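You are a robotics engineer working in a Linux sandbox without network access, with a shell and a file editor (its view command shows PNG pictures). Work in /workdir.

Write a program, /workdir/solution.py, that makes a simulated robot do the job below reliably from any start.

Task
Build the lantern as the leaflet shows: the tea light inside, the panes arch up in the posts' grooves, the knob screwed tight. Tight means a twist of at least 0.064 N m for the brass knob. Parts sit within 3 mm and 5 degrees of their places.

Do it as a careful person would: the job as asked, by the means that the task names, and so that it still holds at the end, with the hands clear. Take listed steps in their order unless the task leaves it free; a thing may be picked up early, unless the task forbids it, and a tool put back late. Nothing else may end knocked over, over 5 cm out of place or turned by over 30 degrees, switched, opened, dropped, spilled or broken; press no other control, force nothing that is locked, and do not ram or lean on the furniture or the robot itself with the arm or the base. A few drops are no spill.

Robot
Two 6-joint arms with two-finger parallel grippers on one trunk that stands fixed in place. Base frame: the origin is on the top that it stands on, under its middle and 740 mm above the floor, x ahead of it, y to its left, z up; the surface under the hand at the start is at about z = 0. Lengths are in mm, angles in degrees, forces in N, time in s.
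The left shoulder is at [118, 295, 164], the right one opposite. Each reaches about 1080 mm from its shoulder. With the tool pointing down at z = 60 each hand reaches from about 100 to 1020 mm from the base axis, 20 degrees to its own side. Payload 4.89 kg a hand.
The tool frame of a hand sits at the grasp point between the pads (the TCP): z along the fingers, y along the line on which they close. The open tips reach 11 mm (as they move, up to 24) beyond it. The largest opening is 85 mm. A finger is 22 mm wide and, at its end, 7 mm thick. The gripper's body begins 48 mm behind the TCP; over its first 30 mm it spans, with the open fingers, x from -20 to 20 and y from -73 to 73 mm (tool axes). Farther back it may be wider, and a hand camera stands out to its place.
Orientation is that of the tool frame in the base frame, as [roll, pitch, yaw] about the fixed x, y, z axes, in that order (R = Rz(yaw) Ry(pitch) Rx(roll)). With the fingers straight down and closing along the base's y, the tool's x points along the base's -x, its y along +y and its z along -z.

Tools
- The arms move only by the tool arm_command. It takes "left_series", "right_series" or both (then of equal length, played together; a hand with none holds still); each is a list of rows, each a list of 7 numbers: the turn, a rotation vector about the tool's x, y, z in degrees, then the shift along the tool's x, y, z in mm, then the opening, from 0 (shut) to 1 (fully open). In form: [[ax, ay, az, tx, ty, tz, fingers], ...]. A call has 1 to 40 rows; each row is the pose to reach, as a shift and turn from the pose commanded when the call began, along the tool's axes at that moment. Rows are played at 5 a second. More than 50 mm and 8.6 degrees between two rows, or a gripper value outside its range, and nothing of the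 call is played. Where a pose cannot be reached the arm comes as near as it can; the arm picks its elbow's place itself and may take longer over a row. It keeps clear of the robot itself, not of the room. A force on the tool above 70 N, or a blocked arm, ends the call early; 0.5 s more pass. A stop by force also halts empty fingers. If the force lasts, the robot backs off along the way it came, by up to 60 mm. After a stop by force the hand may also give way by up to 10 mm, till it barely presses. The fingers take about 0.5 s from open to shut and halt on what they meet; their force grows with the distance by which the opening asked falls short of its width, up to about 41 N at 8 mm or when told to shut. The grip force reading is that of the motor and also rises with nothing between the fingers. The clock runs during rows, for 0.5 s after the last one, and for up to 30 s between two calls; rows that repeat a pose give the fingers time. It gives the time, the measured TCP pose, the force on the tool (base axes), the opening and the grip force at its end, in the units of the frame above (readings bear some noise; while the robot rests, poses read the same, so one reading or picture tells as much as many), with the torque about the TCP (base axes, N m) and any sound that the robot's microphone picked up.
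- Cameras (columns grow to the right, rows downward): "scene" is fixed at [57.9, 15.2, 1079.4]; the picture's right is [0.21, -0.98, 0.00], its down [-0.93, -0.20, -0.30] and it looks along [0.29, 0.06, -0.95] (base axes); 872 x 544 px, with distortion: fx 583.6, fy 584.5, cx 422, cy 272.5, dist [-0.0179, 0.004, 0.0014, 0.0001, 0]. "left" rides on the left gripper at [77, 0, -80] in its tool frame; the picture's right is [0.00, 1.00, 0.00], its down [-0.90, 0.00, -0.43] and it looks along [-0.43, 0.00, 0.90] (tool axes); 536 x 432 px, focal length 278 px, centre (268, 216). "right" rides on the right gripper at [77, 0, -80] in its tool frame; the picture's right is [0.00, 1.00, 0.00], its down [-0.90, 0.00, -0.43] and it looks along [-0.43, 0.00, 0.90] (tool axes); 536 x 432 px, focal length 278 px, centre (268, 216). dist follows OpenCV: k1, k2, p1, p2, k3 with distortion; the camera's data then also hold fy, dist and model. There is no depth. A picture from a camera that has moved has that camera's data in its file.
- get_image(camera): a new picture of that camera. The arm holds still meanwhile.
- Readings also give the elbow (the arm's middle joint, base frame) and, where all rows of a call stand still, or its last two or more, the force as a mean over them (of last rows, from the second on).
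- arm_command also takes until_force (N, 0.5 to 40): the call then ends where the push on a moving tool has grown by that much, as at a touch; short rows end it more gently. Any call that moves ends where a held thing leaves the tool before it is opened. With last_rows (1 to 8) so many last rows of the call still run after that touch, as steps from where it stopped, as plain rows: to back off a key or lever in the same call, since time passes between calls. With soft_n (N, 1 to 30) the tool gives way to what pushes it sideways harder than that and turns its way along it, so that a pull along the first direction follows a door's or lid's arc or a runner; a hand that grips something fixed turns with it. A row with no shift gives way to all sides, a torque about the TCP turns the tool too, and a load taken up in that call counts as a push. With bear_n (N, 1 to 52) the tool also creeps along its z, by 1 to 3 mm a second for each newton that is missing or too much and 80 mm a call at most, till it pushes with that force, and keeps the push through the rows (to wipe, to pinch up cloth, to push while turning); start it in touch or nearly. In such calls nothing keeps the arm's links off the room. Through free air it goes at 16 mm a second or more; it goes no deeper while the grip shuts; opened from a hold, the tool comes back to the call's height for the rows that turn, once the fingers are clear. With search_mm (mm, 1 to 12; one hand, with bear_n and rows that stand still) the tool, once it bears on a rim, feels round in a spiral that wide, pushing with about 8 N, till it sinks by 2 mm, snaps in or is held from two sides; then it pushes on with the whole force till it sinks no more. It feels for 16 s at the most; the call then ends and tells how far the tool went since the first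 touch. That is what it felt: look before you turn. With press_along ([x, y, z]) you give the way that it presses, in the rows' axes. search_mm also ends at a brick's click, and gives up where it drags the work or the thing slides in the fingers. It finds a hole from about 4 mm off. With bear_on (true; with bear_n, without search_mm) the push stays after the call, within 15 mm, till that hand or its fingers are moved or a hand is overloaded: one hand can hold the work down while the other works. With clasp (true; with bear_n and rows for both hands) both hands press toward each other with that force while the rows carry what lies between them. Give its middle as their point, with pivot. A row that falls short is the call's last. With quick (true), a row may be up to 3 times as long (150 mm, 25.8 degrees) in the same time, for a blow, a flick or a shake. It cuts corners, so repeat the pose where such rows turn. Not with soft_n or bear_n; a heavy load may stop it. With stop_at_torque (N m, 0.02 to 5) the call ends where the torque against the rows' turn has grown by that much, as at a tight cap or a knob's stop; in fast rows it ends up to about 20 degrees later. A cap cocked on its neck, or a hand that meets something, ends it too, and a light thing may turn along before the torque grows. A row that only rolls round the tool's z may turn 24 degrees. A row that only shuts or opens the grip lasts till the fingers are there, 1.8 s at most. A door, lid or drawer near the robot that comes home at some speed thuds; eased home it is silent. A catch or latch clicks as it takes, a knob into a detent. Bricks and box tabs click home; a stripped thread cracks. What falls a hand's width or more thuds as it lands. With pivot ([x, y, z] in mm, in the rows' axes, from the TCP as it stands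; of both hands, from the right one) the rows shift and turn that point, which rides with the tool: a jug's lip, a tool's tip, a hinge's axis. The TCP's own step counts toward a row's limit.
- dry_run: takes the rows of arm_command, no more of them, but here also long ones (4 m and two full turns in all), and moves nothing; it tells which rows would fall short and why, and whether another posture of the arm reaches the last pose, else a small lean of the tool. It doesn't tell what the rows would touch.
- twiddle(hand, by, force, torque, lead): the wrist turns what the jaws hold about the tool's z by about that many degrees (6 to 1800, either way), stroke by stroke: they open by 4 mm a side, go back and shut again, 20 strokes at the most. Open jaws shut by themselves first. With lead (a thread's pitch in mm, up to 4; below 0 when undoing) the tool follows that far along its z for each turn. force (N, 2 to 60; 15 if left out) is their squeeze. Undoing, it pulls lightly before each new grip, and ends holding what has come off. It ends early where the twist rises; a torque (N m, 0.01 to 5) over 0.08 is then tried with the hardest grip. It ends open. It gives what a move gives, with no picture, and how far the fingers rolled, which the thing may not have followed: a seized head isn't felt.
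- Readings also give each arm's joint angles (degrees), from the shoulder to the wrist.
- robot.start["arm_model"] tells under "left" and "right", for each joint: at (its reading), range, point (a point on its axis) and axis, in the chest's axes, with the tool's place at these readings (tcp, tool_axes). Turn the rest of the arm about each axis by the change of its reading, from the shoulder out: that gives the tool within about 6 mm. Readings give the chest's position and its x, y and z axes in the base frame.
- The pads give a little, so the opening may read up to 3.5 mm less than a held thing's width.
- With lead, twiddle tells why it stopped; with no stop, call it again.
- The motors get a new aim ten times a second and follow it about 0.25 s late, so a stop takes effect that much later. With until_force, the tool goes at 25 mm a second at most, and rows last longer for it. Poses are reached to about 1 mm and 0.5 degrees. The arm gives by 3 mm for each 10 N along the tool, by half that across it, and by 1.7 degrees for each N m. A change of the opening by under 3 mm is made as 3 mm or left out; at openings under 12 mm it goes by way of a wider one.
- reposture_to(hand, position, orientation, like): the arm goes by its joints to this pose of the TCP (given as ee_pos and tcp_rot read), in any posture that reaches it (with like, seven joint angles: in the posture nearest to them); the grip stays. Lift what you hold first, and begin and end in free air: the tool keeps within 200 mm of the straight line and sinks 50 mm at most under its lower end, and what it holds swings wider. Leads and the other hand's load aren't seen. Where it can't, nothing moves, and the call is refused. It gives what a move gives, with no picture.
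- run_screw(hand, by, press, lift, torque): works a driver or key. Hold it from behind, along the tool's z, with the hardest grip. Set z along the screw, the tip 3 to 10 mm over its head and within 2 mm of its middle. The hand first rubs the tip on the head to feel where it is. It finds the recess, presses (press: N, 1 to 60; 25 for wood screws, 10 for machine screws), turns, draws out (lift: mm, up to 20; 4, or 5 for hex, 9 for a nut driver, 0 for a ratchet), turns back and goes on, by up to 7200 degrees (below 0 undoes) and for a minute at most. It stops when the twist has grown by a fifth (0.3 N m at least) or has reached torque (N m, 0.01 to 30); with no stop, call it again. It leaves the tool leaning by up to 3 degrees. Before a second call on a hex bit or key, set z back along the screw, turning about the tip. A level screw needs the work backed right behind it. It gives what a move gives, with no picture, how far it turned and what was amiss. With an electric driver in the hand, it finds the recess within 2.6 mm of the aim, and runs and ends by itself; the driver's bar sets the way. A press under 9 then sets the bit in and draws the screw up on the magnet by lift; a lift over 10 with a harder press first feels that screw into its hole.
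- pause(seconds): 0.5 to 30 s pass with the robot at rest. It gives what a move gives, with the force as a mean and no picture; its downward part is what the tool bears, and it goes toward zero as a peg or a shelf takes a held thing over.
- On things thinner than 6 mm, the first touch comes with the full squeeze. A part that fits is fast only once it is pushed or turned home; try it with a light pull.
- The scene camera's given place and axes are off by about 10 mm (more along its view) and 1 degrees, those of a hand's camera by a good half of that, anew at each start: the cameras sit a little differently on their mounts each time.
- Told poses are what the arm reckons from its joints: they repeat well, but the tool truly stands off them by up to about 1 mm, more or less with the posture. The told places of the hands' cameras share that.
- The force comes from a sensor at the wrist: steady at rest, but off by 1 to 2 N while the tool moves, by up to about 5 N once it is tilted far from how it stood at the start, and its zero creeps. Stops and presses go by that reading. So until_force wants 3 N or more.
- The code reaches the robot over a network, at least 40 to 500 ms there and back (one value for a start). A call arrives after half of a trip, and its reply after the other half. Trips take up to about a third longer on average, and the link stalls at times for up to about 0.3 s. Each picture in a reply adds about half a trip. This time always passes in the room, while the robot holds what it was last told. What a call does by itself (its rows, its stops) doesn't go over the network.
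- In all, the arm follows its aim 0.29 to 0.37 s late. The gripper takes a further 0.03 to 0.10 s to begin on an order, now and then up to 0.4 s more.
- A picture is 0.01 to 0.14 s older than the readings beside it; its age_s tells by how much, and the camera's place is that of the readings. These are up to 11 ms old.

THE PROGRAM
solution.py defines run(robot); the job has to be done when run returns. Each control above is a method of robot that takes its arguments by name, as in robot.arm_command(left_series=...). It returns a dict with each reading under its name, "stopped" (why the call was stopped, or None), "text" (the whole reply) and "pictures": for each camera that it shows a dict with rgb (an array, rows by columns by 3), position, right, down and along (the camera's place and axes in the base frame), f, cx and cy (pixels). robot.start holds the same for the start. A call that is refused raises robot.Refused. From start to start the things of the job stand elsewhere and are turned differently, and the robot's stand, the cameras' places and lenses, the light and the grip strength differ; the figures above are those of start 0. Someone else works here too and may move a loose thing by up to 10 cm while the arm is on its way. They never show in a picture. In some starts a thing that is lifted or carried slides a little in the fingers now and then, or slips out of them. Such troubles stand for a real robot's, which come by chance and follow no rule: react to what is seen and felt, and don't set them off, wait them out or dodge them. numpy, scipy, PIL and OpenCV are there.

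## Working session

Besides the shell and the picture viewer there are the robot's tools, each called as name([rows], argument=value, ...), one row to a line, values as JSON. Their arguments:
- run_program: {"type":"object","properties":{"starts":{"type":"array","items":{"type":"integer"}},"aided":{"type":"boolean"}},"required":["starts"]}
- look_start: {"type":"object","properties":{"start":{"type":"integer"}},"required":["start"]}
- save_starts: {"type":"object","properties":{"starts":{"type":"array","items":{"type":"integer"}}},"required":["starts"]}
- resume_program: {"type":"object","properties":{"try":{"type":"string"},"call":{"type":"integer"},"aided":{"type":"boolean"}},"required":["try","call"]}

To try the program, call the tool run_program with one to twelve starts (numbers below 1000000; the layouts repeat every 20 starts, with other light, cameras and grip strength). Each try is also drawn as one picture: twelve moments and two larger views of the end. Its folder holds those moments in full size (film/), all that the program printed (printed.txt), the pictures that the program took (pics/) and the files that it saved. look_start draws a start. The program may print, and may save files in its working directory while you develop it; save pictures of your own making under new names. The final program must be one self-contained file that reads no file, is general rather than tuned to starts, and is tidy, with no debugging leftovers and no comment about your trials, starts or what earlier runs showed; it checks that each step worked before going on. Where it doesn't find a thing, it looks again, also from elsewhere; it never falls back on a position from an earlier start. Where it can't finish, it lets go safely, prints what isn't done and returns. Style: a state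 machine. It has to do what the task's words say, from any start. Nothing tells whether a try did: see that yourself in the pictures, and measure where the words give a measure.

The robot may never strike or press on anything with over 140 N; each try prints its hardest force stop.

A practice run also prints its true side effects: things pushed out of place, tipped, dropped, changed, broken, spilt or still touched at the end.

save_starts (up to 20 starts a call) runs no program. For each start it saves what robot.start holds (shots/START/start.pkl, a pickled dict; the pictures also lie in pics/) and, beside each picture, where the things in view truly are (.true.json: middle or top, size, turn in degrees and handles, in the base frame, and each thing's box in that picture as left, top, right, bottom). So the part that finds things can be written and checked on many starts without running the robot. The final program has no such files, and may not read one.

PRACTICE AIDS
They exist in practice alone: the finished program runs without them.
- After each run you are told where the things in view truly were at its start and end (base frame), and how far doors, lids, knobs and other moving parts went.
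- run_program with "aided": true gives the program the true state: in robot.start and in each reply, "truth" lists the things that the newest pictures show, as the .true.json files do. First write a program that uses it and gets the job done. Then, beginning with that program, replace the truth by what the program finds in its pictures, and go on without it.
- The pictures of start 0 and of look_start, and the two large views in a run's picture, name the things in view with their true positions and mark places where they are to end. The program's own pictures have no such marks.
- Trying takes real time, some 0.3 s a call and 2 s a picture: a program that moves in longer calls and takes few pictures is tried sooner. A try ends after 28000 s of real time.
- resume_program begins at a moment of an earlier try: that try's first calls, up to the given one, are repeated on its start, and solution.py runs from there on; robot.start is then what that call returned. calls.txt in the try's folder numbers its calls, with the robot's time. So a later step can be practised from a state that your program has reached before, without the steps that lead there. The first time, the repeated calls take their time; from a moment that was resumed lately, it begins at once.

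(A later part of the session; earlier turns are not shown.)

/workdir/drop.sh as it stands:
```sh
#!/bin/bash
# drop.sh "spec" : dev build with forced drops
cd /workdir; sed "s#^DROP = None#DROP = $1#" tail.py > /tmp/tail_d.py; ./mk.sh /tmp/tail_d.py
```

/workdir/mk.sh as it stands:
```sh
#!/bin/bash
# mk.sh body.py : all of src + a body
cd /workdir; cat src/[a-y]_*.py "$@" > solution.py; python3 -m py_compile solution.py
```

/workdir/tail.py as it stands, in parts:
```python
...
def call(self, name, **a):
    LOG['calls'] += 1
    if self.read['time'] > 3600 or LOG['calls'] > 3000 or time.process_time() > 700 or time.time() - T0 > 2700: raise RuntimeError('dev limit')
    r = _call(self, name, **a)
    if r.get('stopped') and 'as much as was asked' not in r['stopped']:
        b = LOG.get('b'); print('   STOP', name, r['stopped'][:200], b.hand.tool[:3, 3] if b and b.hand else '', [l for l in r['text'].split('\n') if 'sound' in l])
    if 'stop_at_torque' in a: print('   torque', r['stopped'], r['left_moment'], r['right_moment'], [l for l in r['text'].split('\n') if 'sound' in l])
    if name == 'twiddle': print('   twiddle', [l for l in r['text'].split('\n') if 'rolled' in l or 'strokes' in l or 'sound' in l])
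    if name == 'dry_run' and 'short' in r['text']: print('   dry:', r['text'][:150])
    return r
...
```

run_program(starts=[2,24,6,8,9,10,12,16,17,18,23,7], aided=true)

```text
start 2: the program ran to its end; ended at 153 s after 99 calls; force stops 0; side effects: none; picture: runs/022_start2/film.png
truly, at the start (base frame, mm): brass candle holder middle [282.0, 286.0, 19.0], turned -133.0 degrees; battery tea light middle [219.0, -27.0, 32.0], turned -49.0 degrees; grooved post middle [375.0, 255.0, 69.0], turned -90.0 degrees; grooved post middle [445.0, 255.0, 69.0], turned 0.0 degrees; grooved post middle [375.0, 185.0, 69.0], turned 0.0 degrees; grooved post middle [445.0, 185.0, 69.0], turned -180.0 degrees; stamped acetate pane middle [448.0, -160.0, 61.0], turned -90.0 degrees; stamped acetate pane middle [378.0, -160.0, 61.0], turned -90.0 degrees; stamped acetate pane middle [448.0, -270.0, 61.0], turned -90.0 degrees; stamped acetate pane middle [378.0, -270.0, 61.0], turned -90.0 degrees; square lantern frame middle [295.0, -140.0, 16.0], turned -90.0 degrees; lantern roof middle [292.0, -272.0, 38.0], turned -90.0 degrees; brass knob middle [236.0, 139.0, 22.0], turned -168.0 degrees; lantern leaflet middle [638.0, -56.0, 133.0], turned -89.0 degrees; lantern foot middle [385.0, 5.0, 19.0], turned -90.0 degrees; lantern board middle [375.0, 5.0, 14.0], turned -90.0 degrees
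truly, at the end (base frame, mm): brass candle holder middle [282.0, 286.0, 19.0], turned -133.0 degrees; battery tea light middle [219.0, -27.0, 32.0], turned -49.0 degrees; grooved post middle [375.0, 255.0, 69.0], turned -90.0 degrees; grooved post middle [445.0, 255.0, 69.0], turned 0.0 degrees; grooved post middle [375.0, 185.0, 69.0], turned 0.0 degrees; grooved post middle [445.0, 185.0, 69.0], turned -180.0 degrees; stamped acetate pane middle [448.0, -160.0, 61.0], turned -90.0 degrees; stamped acetate pane middle [378.0, -160.0, 61.0], turned -90.0 degrees; stamped acetate pane middle [448.0, -270.0, 61.0], turned -90.0 degrees; stamped acetate pane middle [378.0, -270.0, 61.0], turned -90.0 degrees; square lantern frame middle [295.0, -140.0, 16.0], turned -90.0 degrees; lantern roof middle [292.0, -272.0, 38.0], turned -90.0 degrees; brass knob middle [236.0, 139.0, 22.0], turned -168.0 degrees; lantern foot middle [385.0, 5.0, 19.0], turned -90.0 degrees; lantern board middle [375.0, 5.0, 14.0], turned -90.0 degrees; lantern leaflet middle [638.0, -56.0, 133.0], turned -89.0 degrees
0 troubles; ['the lantern is only surveyed']

start 24: the program ran to its end; ended at 166 s after 111 calls; force stops 0; side effects: none; picture: runs/022_start24/film.png
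truly, at the start (base frame, mm): brass candle holder middle [205.0, 3.0, 10.0], turned 115.0 degrees; battery tea light middle [242.0, -88.0, 36.0], turned -134.0 degrees; grooved post middle [375.0, 105.0, 69.0], turned -90.0 degrees; grooved post middle [445.0, 105.0, 69.0], turned 0.0 degrees; grooved post middle [375.0, 35.0, 69.0], turned 0.0 degrees; grooved post middle [445.0, 35.0, 69.0], turned 180.0 degrees; stamped acetate pane middle [448.0, -310.0, 61.0], turned -90.0 degrees; stamped acetate pane middle [378.0, -310.0, 61.0], turned -90.0 degrees; stamped acetate pane middle [448.0, -420.0, 61.0], turned -90.0 degrees; stamped acetate pane middle [378.0, -420.0, 61.0], turned -90.0 degrees; square lantern frame middle [243.0, -208.0, 16.0], turned -165.0 degrees; lantern roof middle [305.0, -372.0, 38.0], turned -23.0 degrees; brass knob middle [271.0, 141.0, 22.0], turned -15.0 degrees; lantern leaflet middle [644.0, -248.0, 133.0], turned -90.0 degrees; lantern foot middle [385.0, -145.0, 19.0], turned -90.0 degrees; lantern board middle [375.0, -145.0, 14.0], turned -90.0 degrees
truly, at the end (base frame, mm): brass candle holder middle [205.0, 3.0, 10.0], turned 115.0 degrees; battery tea light middle [242.0, -88.0, 36.0], turned -134.0 degrees; grooved post middle [375.0, 105.0, 69.0], turned -90.0 degrees; grooved post middle [445.0, 105.0, 69.0], turned 0.0 degrees; grooved post middle [375.0, 35.0, 69.0], turned 0.0 degrees; grooved post middle [445.0, 35.0, 69.0], turned 180.0 degrees; stamped acetate pane middle [448.0, -310.0, 61.0], turned -90.0 degrees; stamped acetate pane middle [378.0, -310.0, 61.0], turned -90.0 degrees; stamped acetate pane middle [448.0, -420.0, 61.0], turned -90.0 degrees; stamped acetate pane middle [378.0, -420.0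, 61.0], turned -90.0 degrees; square lantern frame middle [243.0, -208.0, 16.0], turned -165.0 degrees; lantern roof middle [305.0, -372.0, 38.0], turned -23.0 degrees; brass knob middle [271.0, 141.0, 22.0], turned -15.0 degrees; lantern foot middle [385.0, -145.0, 19.0], turned -90.0 degrees; lantern board middle [375.0, -145.0, 14.0], turned -90.0 degrees; lantern leaflet middle [644.0, -248.0, 133.0], turned -90.0 degrees
0 troubles; ['the lantern is only surveyed']

start 6: the program ran to its end; ended at 186 s after 99 calls; force stops 0; side effects: none; picture: runs/022_start6/film.png
truly, at the start (base frame, mm): brass candle holder middle [151.0, 187.0, 19.0], turned -69.0 degrees; battery tea light middle [185.0, -4.0, 36.0], turned -66.0 degrees; grooved post middle [275.0, 155.0, 69.0], turned -90.0 degrees; grooved post middle [345.0, 155.0, 69.0], turned 0.0 degrees; grooved post middle [275.0, 85.0, 69.0], turned 0.0 degrees; grooved post middle [345.0, 85.0, 69.0], turned -180.0 degrees; stamped acetate pane middle [349.0, -260.0, 61.0], turned -90.0 degrees; stamped acetate pane middle [279.0, -260.0, 61.0], turned -90.0 degrees; stamped acetate pane middle [351.0, -370.0, 61.0], turned -90.0 degrees; stamped acetate pane middle [281.0, -370.0, 61.0], turned -90.0 degrees; square lantern frame middle [196.0, -240.0, 16.0], turned -90.0 degrees; lantern roof middle [193.0, -372.0, 38.0], turned -90.0 degrees; brass knob middle [165.0, -151.0, 22.0], turned -45.0 degrees; lantern leaflet middle [532.0, -82.0, 133.0], turned -90.0 degrees; lantern foot middle [286.0, -95.0, 19.0], turned -90.0 degrees; lantern board middle [276.0, -95.0, 14.0], turned -90.0 degrees
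truly, at the end (base frame, mm): brass candle holder middle [151.0, 187.0, 19.0], turned -69.0 degrees; battery tea light middle [185.0, -4.0, 36.0], turned -66.0 degrees; grooved post middle [275.0, 155.0, 69.0], turned -90.0 degrees; grooved post middle [345.0, 155.0, 69.0], turned 0.0 degrees; grooved post middle [275.0, 85.0, 69.0], turned 0.0 degrees; grooved post middle [345.0, 85.0, 69.0], turned -180.0 degrees; stamped acetate pane middle [349.0, -260.0, 61.0], turned -90.0 degrees; stamped acetate pane middle [279.0, -260.0, 61.0], turned -90.0 degrees; stamped acetate pane middle [351.0, -370.0, 61.0], turned -90.0 degrees; stamped acetate pane middle [281.0, -370.0, 61.0], turned -90.0 degrees; square lantern frame middle [196.0, -240.0, 16.0], turned -90.0 degrees; lantern roof middle [193.0, -372.0, 38.0], turned -90.0 degrees; brass knob middle [165.0, -151.0, 22.0], turned -45.0 degrees; lantern foot middle [286.0, -95.0, 19.0], turned -90.0 degrees; lantern board middle [276.0, -95.0, 14.0], turned -90.0 degrees; lantern leaflet middle [532.0, -82.0, 133.0], turned -90.0 degrees
0 troubles; ['the lantern is only surveyed']

start 8: the program ran to its end; ended at 165 s after 97 calls; force stops 0; side effects: none; picture: runs/022_start8/film.png
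truly, at the start (base frame, mm): brass candle holder middle [206.0, 310.0, 10.0], turned -157.0 degrees; battery tea light middle [259.0, 227.0, 36.0], turned -159.0 degrees; grooved post middle [375.0, 305.0, 69.0], turned -90.0 degrees; grooved post middle [445.0, 305.0, 69.0], turned 0.0 degrees; grooved post middle [375.0, 235.0, 69.0], turned 0.0 degrees; grooved post middle [445.0, 235.0, 69.0], turned 180.0 degrees; stamped acetate pane middle [448.0, -110.0, 61.0], turned -90.0 degrees; stamped acetate pane middle [378.0, -110.0, 61.0], turned -90.0 degrees; stamped acetate pane middle [448.0, -220.0, 61.0], turned -90.0 degrees; stamped acetate pane middle [378.0, -220.0, 61.0], turned -90.0 degrees; square lantern frame middle [237.0, -87.0, 16.0], turned 126.0 degrees; lantern roof middle [528.0, -222.0, 36.0], turned -2.0 degrees; brass knob middle [286.0, 94.0, 22.0], turned 33.0 degrees; lantern leaflet middle [641.0, 134.0, 133.0], turned -92.0 degrees; lantern foot middle [385.0, 55.0, 19.0], turned -90.0 degrees; lantern board middle [375.0, 55.0, 14.0], turned -90.0 degrees
truly, at the end (base frame, mm): brass candle holder middle [206.0, 310.0, 10.0], turned -157.0 degrees; battery tea light middle [259.0, 227.0, 36.0], turned -159.0 degrees; grooved post middle [375.0, 305.0, 69.0], turned -90.0 degrees; grooved post middle [445.0, 305.0, 69.0], turned 0.0 degrees; grooved post middle [375.0, 235.0, 69.0], turned 0.0 degrees; grooved post middle [445.0, 235.0, 69.0], turned 180.0 degrees; stamped acetate pane middle [448.0, -110.0, 61.0], turned -90.0 degrees; stamped acetate pane middle [378.0, -110.0, 61.0], turned -90.0 degrees; stamped acetate pane middle [448.0, -220.0, 61.0], turned -90.0 degrees; stamped acetate pane middle [378.0, -220.0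, 61.0], turned -90.0 degrees; square lantern frame middle [237.0, -87.0, 16.0], turned 126.0 degrees; lantern roof middle [528.0, -222.0, 36.0], turned -2.0 degrees; brass knob middle [286.0, 94.0, 22.0], turned 33.0 degrees; lantern foot middle [385.0, 55.0, 19.0], turned -90.0 degrees; lantern board middle [375.0, 55.0, 14.0], turned -90.0 degrees; lantern leaflet middle [641.0, 134.0, 133.0], turned -92.0 degrees
0 troubles; ['the lantern is only surveyed']

start 9: the program ran to its end; ended at 185 s after 110 calls; force stops 0; side effects: none; picture: runs/022_start9/film.png
truly, at the start (base frame, mm): brass candle holder middle [178.0, 73.0, 17.0], turned 58.0 degrees; battery tea light middle [442.0, 282.0, 36.0], turned -176.0 degrees; grooved post middle [325.0, 255.0, 69.0], turned -90.0 degrees; grooved post middle [395.0, 255.0, 69.0], turned 0.0 degrees; grooved post middle [325.0, 185.0, 69.0], turned 0.0 degrees; grooved post middle [395.0, 185.0, 69.0], turned 180.0 degrees; stamped acetate pane middle [398.0, -160.0, 61.0], turned -90.0 degrees; stamped acetate pane middle [328.0, -160.0, 61.0], turned -90.0 degrees; stamped acetate pane middle [398.0, -270.0, 61.0], turned -90.0 degrees; stamped acetate pane middle [328.0, -270.0, 61.0], turned -90.0 degrees; square lantern frame middle [169.0, -53.0, 14.0], turned 106.0 degrees; lantern roof middle [242.0, -272.0, 38.0], turned -90.0 degrees; brass knob middle [211.0, 152.0, 22.0], turned 1.0 degrees; lantern leaflet middle [581.0, 27.0, 133.0], turned -89.0 degrees; lantern foot middle [335.0, 5.0, 19.0], turned -90.0 degrees; lantern board middle [325.0, 5.0, 14.0], turned -90.0 degrees
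truly, at the end (base frame, mm): brass candle holder middle [178.0, 73.0, 17.0], turned 58.0 degrees; battery tea light middle [442.0, 282.0, 36.0], turned -176.0 degrees; grooved post middle [325.0, 255.0, 69.0], turned -90.0 degrees; grooved post middle [395.0, 255.0, 69.0], turned 0.0 degrees; grooved post middle [325.0, 185.0, 69.0], turned 0.0 degrees; grooved post middle [395.0, 185.0, 69.0], turned 180.0 degrees; stamped acetate pane middle [398.0, -160.0, 61.0], turned -90.0 degrees; stamped acetate pane middle [328.0, -160.0, 61.0], turned -90.0 degrees; stamped acetate pane middle [398.0, -270.0, 61.0], turned -90.0 degrees; stamped acetate pane middle [328.0, -270.0, 61.0], turned -90.0 degrees; square lantern frame middle [101.0, -90.0, 7.0], turned 100.0 degrees; lantern roof middle [242.0, -272.0, 38.0], turned -90.0 degrees; brass knob middle [211.0, 152.0, 22.0], turned 1.0 degrees; lantern leaflet middle [581.0, 27.0, 133.0], turned -89.0 degrees; lantern foot middle [335.0, 5.0, 19.0], turned -90.0 degrees; lantern board middle [325.0, 5.0, 14.0], turned -90.0 degrees
0 troubles; ['the lantern is only surveyed']

start 10: the program ran to its end; ended at 178 s after 106 calls; force stops 0; side effects: none; picture: runs/022_start10/film.png
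truly, at the start (base frame, mm): brass candle holder middle [234.0, 30.0, 19.0], turned -73.0 degrees; battery tea light middle [160.0, -84.0, 27.0], turned -3.0 degrees; grooved post middle [325.0, 255.0, 69.0], turned -90.0 degrees; grooved post middle [395.0, 255.0, 69.0], turned 0.0 degrees; grooved post middle [325.0, 185.0, 69.0], turned 0.0 degrees; grooved post middle [395.0, 185.0, 69.0], turned -180.0 degrees; stamped acetate pane middle [398.0, -160.0, 61.0], turned -90.0 degrees; stamped acetate pane middle [328.0, -160.0, 61.0], turned -90.0 degrees; stamped acetate pane middle [398.0, -270.0, 61.0], turned -90.0 degrees; stamped acetate pane middle [328.0, -270.0, 61.0], turned -90.0 degrees; square lantern frame middle [245.0, -140.0, 16.0], turned -90.0 degrees; lantern roof middle [242.0, -272.0, 38.0], turned -90.0 degrees; brass knob middle [451.0, 238.0, 22.0], turned 1.0 degrees; lantern leaflet middle [589.0, 9.0, 133.0], turned -92.0 degrees; lantern foot middle [335.0, 5.0, 19.0], turned -90.0 degrees; lantern board middle [325.0, 5.0, 14.0], turned -90.0 degrees
truly, at the end (base frame, mm): brass candle holder middle [234.0, 30.0, 19.0], turned -73.0 degrees; battery tea light middle [133.0, -28.0, 27.0], turned -3.0 degrees; grooved post middle [325.0, 255.0, 69.0], turned -90.0 degrees; grooved post middle [395.0, 255.0, 69.0], turned 0.0 degrees; grooved post middle [325.0, 185.0, 69.0], turned 0.0 degrees; grooved post middle [395.0, 185.0, 69.0], turned -180.0 degrees; stamped acetate pane middle [398.0, -160.0, 61.0], turned -90.0 degrees; stamped acetate pane middle [328.0, -160.0, 61.0], turned -90.0 degrees; stamped acetate pane middle [398.0, -270.0, 61.0], turned -90.0 degrees; stamped acetate pane middle [328.0, -270.0, 61.0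], turned -90.0 degrees; square lantern frame middle [245.0, -140.0, 16.0], turned -90.0 degrees; lantern roof middle [242.0, -272.0, 38.0], turned -90.0 degrees; brass knob middle [451.0, 238.0, 22.0], turned 1.0 degrees; lantern foot middle [335.0, 5.0, 19.0], turned -90.0 degrees; lantern board middle [325.0, 5.0, 14.0], turned -90.0 degrees; lantern leaflet middle [589.0, 9.0, 133.0], turned -92.0 degrees
0 troubles; ['the lantern is only surveyed']

start 12: the program ran to its end; ended at 175 s after 101 calls; force stops 0; side effects: none; picture: runs/022_start12/film.png
truly, at the start (base frame, mm): brass candle holder middle [204.0, 316.0, 19.0], turned -151.0 degrees; battery tea light middle [168.0, 219.0, 31.0], turned -44.0 degrees; grooved post middle [325.0, 305.0, 69.0], turned -90.0 degrees; grooved post middle [395.0, 305.0, 69.0], turned 0.0 degrees; grooved post middle [325.0, 235.0, 69.0], turned 0.0 degrees; grooved post middle [395.0, 235.0, 69.0], turned -180.0 degrees; stamped acetate pane middle [398.0, -110.0, 61.0], turned -90.0 degrees; stamped acetate pane middle [328.0, -110.0, 61.0], turned -90.0 degrees; stamped acetate pane middle [398.0, -220.0, 61.0], turned -90.0 degrees; stamped acetate pane middle [328.0, -220.0, 61.0], turned -90.0 degrees; square lantern frame middle [174.0, 58.0, 15.0], turned 119.0 degrees; lantern roof middle [166.0, -114.0, 35.0], turned -99.0 degrees; brass knob middle [276.0, 248.0, 22.0], turned -147.0 degrees; lantern leaflet middle [592.0, 130.0, 133.0], turned -92.0 degrees; lantern foot middle [335.0, 55.0, 19.0], turned -90.0 degrees; lantern board middle [325.0, 55.0, 14.0], turned -90.0 degrees
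truly, at the end (base frame, mm): brass candle holder middle [204.0, 316.0, 19.0], turned -151.0 degrees; battery tea light middle [168.0, 219.0, 31.0], turned -44.0 degrees; grooved post middle [325.0, 235.0, 69.0], turned 0.0 degrees; grooved post middle [395.0, 235.0, 69.0], turned -180.0 degrees; stamped acetate pane middle [398.0, -110.0, 61.0], turned -90.0 degrees; stamped acetate pane middle [328.0, -110.0, 61.0], turned -90.0 degrees; stamped acetate pane middle [398.0, -220.0, 61.0], turned -90.0 degrees; stamped acetate pane middle [328.0, -220.0, 61.0], turned -90.0 degrees; square lantern frame middle [174.0, 58.0, 15.0], turned 119.0 degrees; lantern roof middle [166.0, -114.0, 35.0], turned -99.0 degrees; brass knob middle [276.0, 248.0, 22.0], turned -147.0 degrees; lantern foot middle [335.0, 55.0, 19.0], turned -90.0 degrees; lantern board middle [325.0, 55.0, 14.0], turned -90.0 degrees; lantern leaflet middle [592.0, 130.0, 133.0], turned -92.0 degrees
0 troubles; ['the lantern is only surveyed']

start 16: the program ran to its end; ended at 165 s after 99 calls; force stops 0; side effects: none; picture: runs/022_start16/film.png
truly, at the start (base frame, mm): brass candle holder middle [264.0, 197.0, 19.0], turned 158.0 degrees; battery tea light middle [194.0, -36.0, 19.0], turned -85.0 degrees; grooved post middle [375.0, 205.0, 69.0], turned -90.0 degrees; grooved post middle [445.0, 205.0, 69.0], turned 0.0 degrees; grooved post middle [375.0, 135.0, 69.0], turned 0.0 degrees; grooved post middle [445.0, 135.0, 69.0], turned 180.0 degrees; stamped acetate pane middle [448.0, -210.0, 61.0], turned -90.0 degrees; stamped acetate pane middle [378.0, -210.0, 61.0], turned -90.0 degrees; stamped acetate pane middle [448.0, -320.0, 61.0],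 turned -90.0 degrees; stamped acetate pane middle [378.0, -320.0, 61.0], turned -90.0 degrees; square lantern frame middle [295.0, -190.0, 16.0], turned -90.0 degrees; lantern roof middle [292.0, -322.0, 38.0], turned -90.0 degrees; brass knob middle [453.0, 245.0, 22.0], turned 65.0 degrees; lantern leaflet middle [638.0, -60.0, 133.0], turned -90.0 degrees; lantern foot middle [385.0, -45.0, 19.0], turned -90.0 degrees; lantern board middle [375.0, -45.0, 14.0], turned -90.0 degrees
truly, at the end (base frame, mm): brass candle holder middle [264.0, 197.0, 19.0], turned 158.0 degrees; battery tea light middle [194.0, -36.0, 19.0], turned -85.0 degrees; grooved post middle [375.0, 205.0, 69.0], turned -90.0 degrees; grooved post middle [445.0, 205.0, 69.0], turned 0.0 degrees; grooved post middle [375.0, 135.0, 69.0], turned 0.0 degrees; grooved post middle [445.0, 135.0, 69.0], turned 180.0 degrees; stamped acetate pane middle [448.0, -210.0, 61.0], turned -90.0 degrees; stamped acetate pane middle [378.0, -210.0, 61.0], turned -90.0 degrees; stamped acetate pane middle [448.0, -320.0, 61.0], turned -90.0 degrees; stamped acetate pane middle [378.0, -320.0, 61.0], turned -90.0 degrees; square lantern frame middle [295.0, -190.0, 16.0], turned -90.0 degrees; lantern roof middle [292.0, -322.0, 38.0], turned -90.0 degrees; brass knob middle [453.0, 245.0, 22.0], turned 65.0 degrees; lantern foot middle [385.0, -45.0, 19.0], turned -90.0 degrees; lantern board middle [375.0, -45.0, 14.0], turned -90.0 degrees; lantern leaflet middle [638.0, -60.0, 133.0], turned -90.0 degrees
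0 troubles; ['the lantern is only surveyed']

start 17: the program ran to its end; ended at 182 s after 97 calls; force stops 0; side effects: none; picture: runs/022_start17/film.png
truly, at the start (base frame, mm): brass candle holder middle [247.0, 315.0, 19.0], turned -36.0 degrees; battery tea light middle [499.0, 285.0, 36.0], turned 89.0 degrees; grooved post middle [375.0, 305.0, 69.0], turned -90.0 degrees; grooved post middle [445.0, 305.0, 69.0], turned 0.0 degrees; grooved post middle [375.0, 235.0, 69.0], turned 0.0 degrees; grooved post middle [445.0, 235.0, 69.0], turned -180.0 degrees; stamped acetate pane middle [448.0, -110.0, 61.0], turned -90.0 degrees; stamped acetate pane middle [378.0, -110.0, 61.0], turned -90.0 degrees; stamped acetate pane middle [448.0, -220.0, 61.0], turned -90.0 degrees; stamped acetate pane middle [378.0, -220.0, 61.0], turned -90.0 degrees; square lantern frame middle [207.0, -33.0, 13.0], turned 10.0 degrees; lantern roof middle [292.0, -222.0, 38.0], turned -90.0 degrees; brass knob middle [262.0, 60.0, 22.0], turned -152.0 degrees; lantern leaflet middle [639.0, 64.0, 133.0], turned -88.0 degrees; lantern foot middle [385.0, 55.0, 19.0], turned -90.0 degrees; lantern board middle [375.0, 55.0, 14.0], turned -90.0 degrees
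truly, at the end (base frame, mm): brass candle holder middle [247.0, 315.0, 19.0], turned -36.0 degrees; battery tea light middle [499.0, 285.0, 36.0], turned 89.0 degrees; grooved post middle [375.0, 305.0, 69.0], turned -90.0 degrees; grooved post middle [445.0, 305.0, 69.0], turned 0.0 degrees; grooved post middle [375.0, 235.0, 69.0], turned 0.0 degrees; grooved post middle [445.0, 235.0, 69.0], turned -180.0 degrees; stamped acetate pane middle [448.0, -110.0, 61.0], turned -90.0 degrees; stamped acetate pane middle [378.0, -110.0, 61.0], turned -90.0 degrees; stamped acetate pane middle [448.0, -220.0, 61.0], turned -90.0 degrees; stamped acetate pane middle [378.0, -220.0, 61.0], turned -90.0 degrees; square lantern frame middle [207.0, -33.0, 13.0], turned 10.0 degrees; lantern roof middle [292.0, -222.0, 38.0], turned -90.0 degrees; brass knob middle [262.0, 60.0, 22.0], turned -152.0 degrees; lantern foot middle [385.0, 55.0, 19.0], turned -90.0 degrees; lantern board middle [375.0, 55.0, 14.0], turned -90.0 degrees; lantern leaflet middle [639.0, 64.0, 133.0], turned -88.0 degrees
0 troubles; ['the lantern is only surveyed']

start 18: the program ran to its end; ended at 170 s after 93 calls; force stops 0; side effects: none; picture: runs/022_start18/film.png
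truly, at the start (base frame, mm): brass candle holder middle [279.0, 178.0, 19.0], turned 157.0 degrees; battery tea light middle [211.0, 204.0, 27.0], turned -91.0 degrees; grooved post middle [375.0, 205.0, 69.0], turned -90.0 degrees; grooved post middle [445.0, 205.0, 69.0], turned 0.0 degrees; grooved post middle [375.0, 135.0, 69.0], turned 0.0 degrees; grooved post middle [445.0, 135.0, 69.0], turned -180.0 degrees; stamped acetate pane middle [448.0, -210.0, 61.0], turned -90.0 degrees; stamped acetate pane middle [378.0, -210.0, 61.0], turned -90.0 degrees; stamped acetate pane middle [448.0, -320.0, 61.0], turned -90.0 degrees; stamped acetate pane middle [378.0, -320.0, 61.0], turned -90.0 degrees; square lantern frame middle [218.0, -8.0, 14.0], turned 83.0 degrees; lantern roof middle [305.0, -296.0, 38.0], turned -175.0 degrees; brass knob middle [221.0, -176.0, 17.0], turned -72.0 degrees; lantern leaflet middle [647.0, -182.0, 133.0], turned -90.0 degrees; lantern foot middle [385.0, -45.0, 19.0], turned -90.0 degrees; lantern board middle [375.0, -45.0, 14.0], turned -90.0 degrees
truly, at the end (base frame, mm): brass candle holder middle [279.0, 178.0, 19.0], turned 157.0 degrees; battery tea light middle [211.0, 204.0, 27.0], turned -91.0 degrees; grooved post middle [375.0, 205.0, 69.0], turned -90.0 degrees; grooved post middle [445.0, 205.0, 69.0], turned 0.0 degrees; grooved post middle [375.0, 135.0, 69.0], turned 0.0 degrees; grooved post middle [445.0, 135.0, 69.0], turned -180.0 degrees; stamped acetate pane middle [448.0, -210.0, 61.0], turned -90.0 degrees; stamped acetate pane middle [378.0, -210.0, 61.0], turned -90.0 degrees; stamped acetate pane middle [448.0, -320.0, 61.0], turned -90.0 degrees; stamped acetate pane middle [378.0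, -320.0, 61.0], turned -90.0 degrees; square lantern frame middle [218.0, -8.0, 14.0], turned 83.0 degrees; lantern roof middle [305.0, -296.0, 38.0], turned -175.0 degrees; brass knob middle [221.0, -176.0, 17.0], turned -72.0 degrees; lantern foot middle [385.0, -45.0, 19.0], turned -90.0 degrees; lantern board middle [375.0, -45.0, 14.0], turned -90.0 degrees; lantern leaflet middle [647.0, -182.0, 133.0], turned -90.0 degrees
0 troubles; ['the lantern is only surveyed']

start 23: the program ran to its end; ended at 173 s after 95 calls; force stops 0; side effects: none; picture: runs/022_start23/film.png
truly, at the start (base frame, mm): brass candle holder middle [274.0, -49.0, 19.0], turned -144.0 degrees; battery tea light middle [208.0, 153.0, 27.0], turned -142.0 degrees; grooved post middle [375.0, 155.0, 69.0], turned -90.0 degrees; grooved post middle [445.0, 155.0, 69.0], turned 0.0 degrees; grooved post middle [375.0, 85.0, 69.0], turned 0.0 degrees; grooved post middle [445.0, 85.0, 69.0], turned 180.0 degrees; stamped acetate pane middle [448.0, -260.0, 61.0], turned -90.0 degrees; stamped acetate pane middle [378.0, -260.0, 61.0], turned -90.0 degrees; stamped acetate pane middle [448.0, -370.0, 61.0], turned -90.0 degrees; stamped acetate pane middle [378.0, -370.0, 61.0], turned -90.0 degrees; square lantern frame middle [281.0, -244.0, 16.0], turned -174.0 degrees; lantern roof middle [292.0, -372.0, 38.0], turned -90.0 degrees; brass knob middle [264.0, 46.0, 22.0], turned -77.0 degrees; lantern leaflet middle [644.0, -97.0, 133.0], turned -91.0 degrees; lantern foot middle [385.0, -95.0, 19.0], turned -90.0 degrees; lantern board middle [375.0, -95.0, 14.0], turned -90.0 degrees
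truly, at the end (base frame, mm): brass candle holder middle [274.0, -49.0, 19.0], turned -144.0 degrees; battery tea light middle [208.0, 153.0, 27.0], turned -142.0 degrees; grooved post middle [375.0, 155.0, 69.0], turned -90.0 degrees; grooved post middle [445.0, 155.0, 69.0], turned 0.0 degrees; grooved post middle [375.0, 85.0, 69.0], turned 0.0 degrees; grooved post middle [445.0, 85.0, 69.0], turned 180.0 degrees; stamped acetate pane middle [448.0, -260.0, 61.0], turned -90.0 degrees; stamped acetate pane middle [378.0, -260.0, 61.0], turned -90.0 degrees; stamped acetate pane middle [448.0, -370.0, 61.0], turned -90.0 degrees; stamped acetate pane middle [378.0, -370.0, 61.0], turned -90.0 degrees; square lantern frame middle [281.0, -244.0, 16.0], turned -174.0 degrees; lantern roof middle [292.0, -372.0, 38.0], turned -90.0 degrees; brass knob middle [264.0, 46.0, 22.0], turned -77.0 degrees; lantern foot middle [385.0, -95.0, 19.0], turned -90.0 degrees; lantern board middle [375.0, -95.0, 14.0], turned -90.0 degrees
0 troubles; ['the lantern is only surveyed']

start 7: the program ran to its end; ended at 151 s after 95 calls; force stops 0; side effects: none; picture: runs/022_start7/film.png
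truly, at the start (base frame, mm): brass candle holder middle [168.0, 200.0, 15.0], turned -171.0 degrees; battery tea light middle [279.0, 107.0, 36.0], turned 104.0 degrees; grooved post middle [325.0, 255.0, 69.0], turned -90.0 degrees; grooved post middle [395.0, 255.0, 69.0], turned 0.0 degrees; grooved post middle [325.0, 185.0, 69.0], turned 0.0 degrees; grooved post middle [395.0, 185.0, 69.0], turned 180.0 degrees; stamped acetate pane middle [398.0, -160.0, 61.0], turned -90.0 degrees; stamped acetate pane middle [328.0, -160.0, 61.0], turned -90.0 degrees; stamped acetate pane middle [398.0, -270.0, 61.0], turned -90.0 degrees; stamped acetate pane middle [328.0, -270.0, 61.0], turned -90.0 degrees; square lantern frame middle [157.0, -17.0, 14.0], turned 127.0 degrees; lantern roof middle [226.0, -227.0, 38.0], turned 38.0 degrees; brass knob middle [194.0, 147.0, 22.0], turned -15.0 degrees; lantern leaflet middle [586.0, -39.0, 133.0], turned -89.0 degrees; lantern foot middle [335.0, 5.0, 19.0], turned -90.0 degrees; lantern board middle [325.0, 5.0, 14.0], turned -90.0 degrees
truly, at the end (base frame, mm): brass candle holder middle [168.0, 200.0, 15.0], turned -171.0 degrees; battery tea light middle [279.0, 107.0, 36.0], turned 104.0 degrees; grooved post middle [325.0, 255.0, 69.0], turned -90.0 degrees; grooved post middle [395.0, 255.0, 69.0], turned 0.0 degrees; grooved post middle [325.0, 185.0, 69.0], turned 0.0 degrees; grooved post middle [395.0, 185.0, 69.0], turned 180.0 degrees; stamped acetate pane middle [398.0, -160.0, 61.0], turned -90.0 degrees; stamped acetate pane middle [328.0, -160.0, 61.0], turned -90.0 degrees; stamped acetate pane middle [398.0, -270.0, 61.0], turned -90.0 degrees; stamped acetate pane middle [328.0, -270.0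, 61.0], turned -90.0 degrees; square lantern frame middle [157.0, -17.0, 14.0], turned 127.0 degrees; lantern roof middle [226.0, -227.0, 38.0], turned 38.0 degrees; brass knob middle [194.0, 147.0, 22.0], turned -15.0 degrees; lantern foot middle [335.0, 5.0, 19.0], turned -90.0 degrees; lantern board middle [325.0, 5.0, 14.0], turned -90.0 degrees; lantern leaflet middle [586.0, -39.0, 133.0], turned -89.0 degrees
0 troubles; ['the lantern is only surveyed']
```

```bash
cd /workdir; for r in runs/022_*; do echo $r $(grep -c "locate" $r/log.txt) $(grep -c "> None" $r/log.txt) $(grep -E "STOCK" $r/log.txt | sed 's/\.0//g'); grep -E "> None|^trouble" $r/log.txt; done; grep -h "^calls" runs/022_*/log.txt | tr '\n' ';'
```

```text
runs/022_start10 6 1 STOCK [('frame', [246, -141, 16]), ('roof', [243, -273, 29]), ('candle', [234, 30, 19]), ('tea li', [133, -30, 17]), ('knob', [451, 238, 22])]
   locate tea light [162.62 -84.27  -0.11] -> None
runs/022_start12 6 1 STOCK [('frame', [175, 58, 15]), ('roof', [169, -114, 26]), ('candle', [204, 317, 19]), ('tea li', [171, 219, 23]), ('knob', [276, 249, 22])]
   locate tea light [476.4   91.95  23.31] -> None
runs/022_start16 5 0 STOCK [('frame', [294, -190, 16]), ('roof', [291, -322, 29]), ('candle', [264, 198, 19]), ('tea li', [202, -35, 18]), ('knob', [453, 245, 22])]
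runs/022_start17 5 0 STOCK [('frame', [208, -33, 13]), ('roof', [292, -222, 29]), ('candle', [247, 315, 20]), ('tea li', [499, 285, 27]), ('knob', [262, 60, 22])]
runs/022_start18 5 0 STOCK [('frame', [218, -8, 14]), ('roof', [306, -296, 29]), ('candle', [279, 178, 20]), ('tea li', [211, 205, 17]), ('knob', [221, -177, 17])]
runs/022_start2 5 0 STOCK [('frame', [295, -140, 16]), ('roof', [293, -272, 29]), ('candle', [281, 286, 20]), ('tea li', [222, -27, 22]), ('knob', [236, 139, 22])]
runs/022_start23 5 0 STOCK [('frame', [282, -244, 16]), ('roof', [294, -372, 30]), ('candle', [274, -50, 20]), ('tea li', [208, 153, 17]), ('knob', [265, 47, 22])]
runs/022_start24 6 1 STOCK [('frame', [243, -208, 16]), ('roof', [305, -372, 29]), ('candle', [205, 3, 10]), ('tea li', [242, -88, 26]), ('knob', [271, 141, 22])]
   locate tea light [277.15 186.68  30.66] -> None
runs/022_start6 5 0 STOCK [('frame', [196, -240, 16]), ('roof', [194, -372, 29]), ('candle', [150, 187, 19]), ('tea li', [184, -5, 26]), ('knob', [165, -152, 22])]
runs/022_start7 5 0 STOCK [('frame', [157, -18, 13]), ('roof', [226, -228, 30]), ('candle', [168, 200, 15]), ('tea li', [279, 107, 26]), ('knob', [194, 147, 21])]
runs/022_start8 5 0 STOCK [('frame', [236, -87, 16]), ('roof', [524, -222, 28]), ('candle', [205, 310, 10]), ('tea li', [258, 227, 26]), ('knob', [285, 95, 22])]
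runs/022_start9 6 1 STOCK [('frame', [101, -89, 7]), ('roof', [242, -271, 29]), ('candle', [178, 74, 17]), ('tea li', [441, 283, 27]), ('knob', [211, 153, 22])]
   locate frame [168.27 -53.92   7.75] -> None
calls 106 pictures 30 cpu 51 real 402;calls 101 pictures 30 cpu 52 real 404;calls 99 pictures 28 cpu 45 real 380;calls 97 pictures 29 cpu 45 real 403;calls 93 pictures 28 cpu 42 real 375;calls 99 pictures 28 cpu 41 real 370;calls 95 pictures 28 cpu 52 real 402;calls 111 pictures 32 cpu 54 real 397;calls 99 pictures 28 cpu 53 real 430;calls 95 pictures 28 cpu 43 real 361;calls 97 pictures 29 cpu 44 real 379;calls 110 pictures 32 cpu 58 real 434;
```

```bash
cd /workdir && sed -i 's/time.time() - T0 > 2700/time.time() - T0 > 3600/; s/time.process_time() > 700/time.process_time() > 900/' tail.py && ./drop.sh "([[6,7,8,9],[10],[11],[12]],11,True)"
```

```text
(no output)
```

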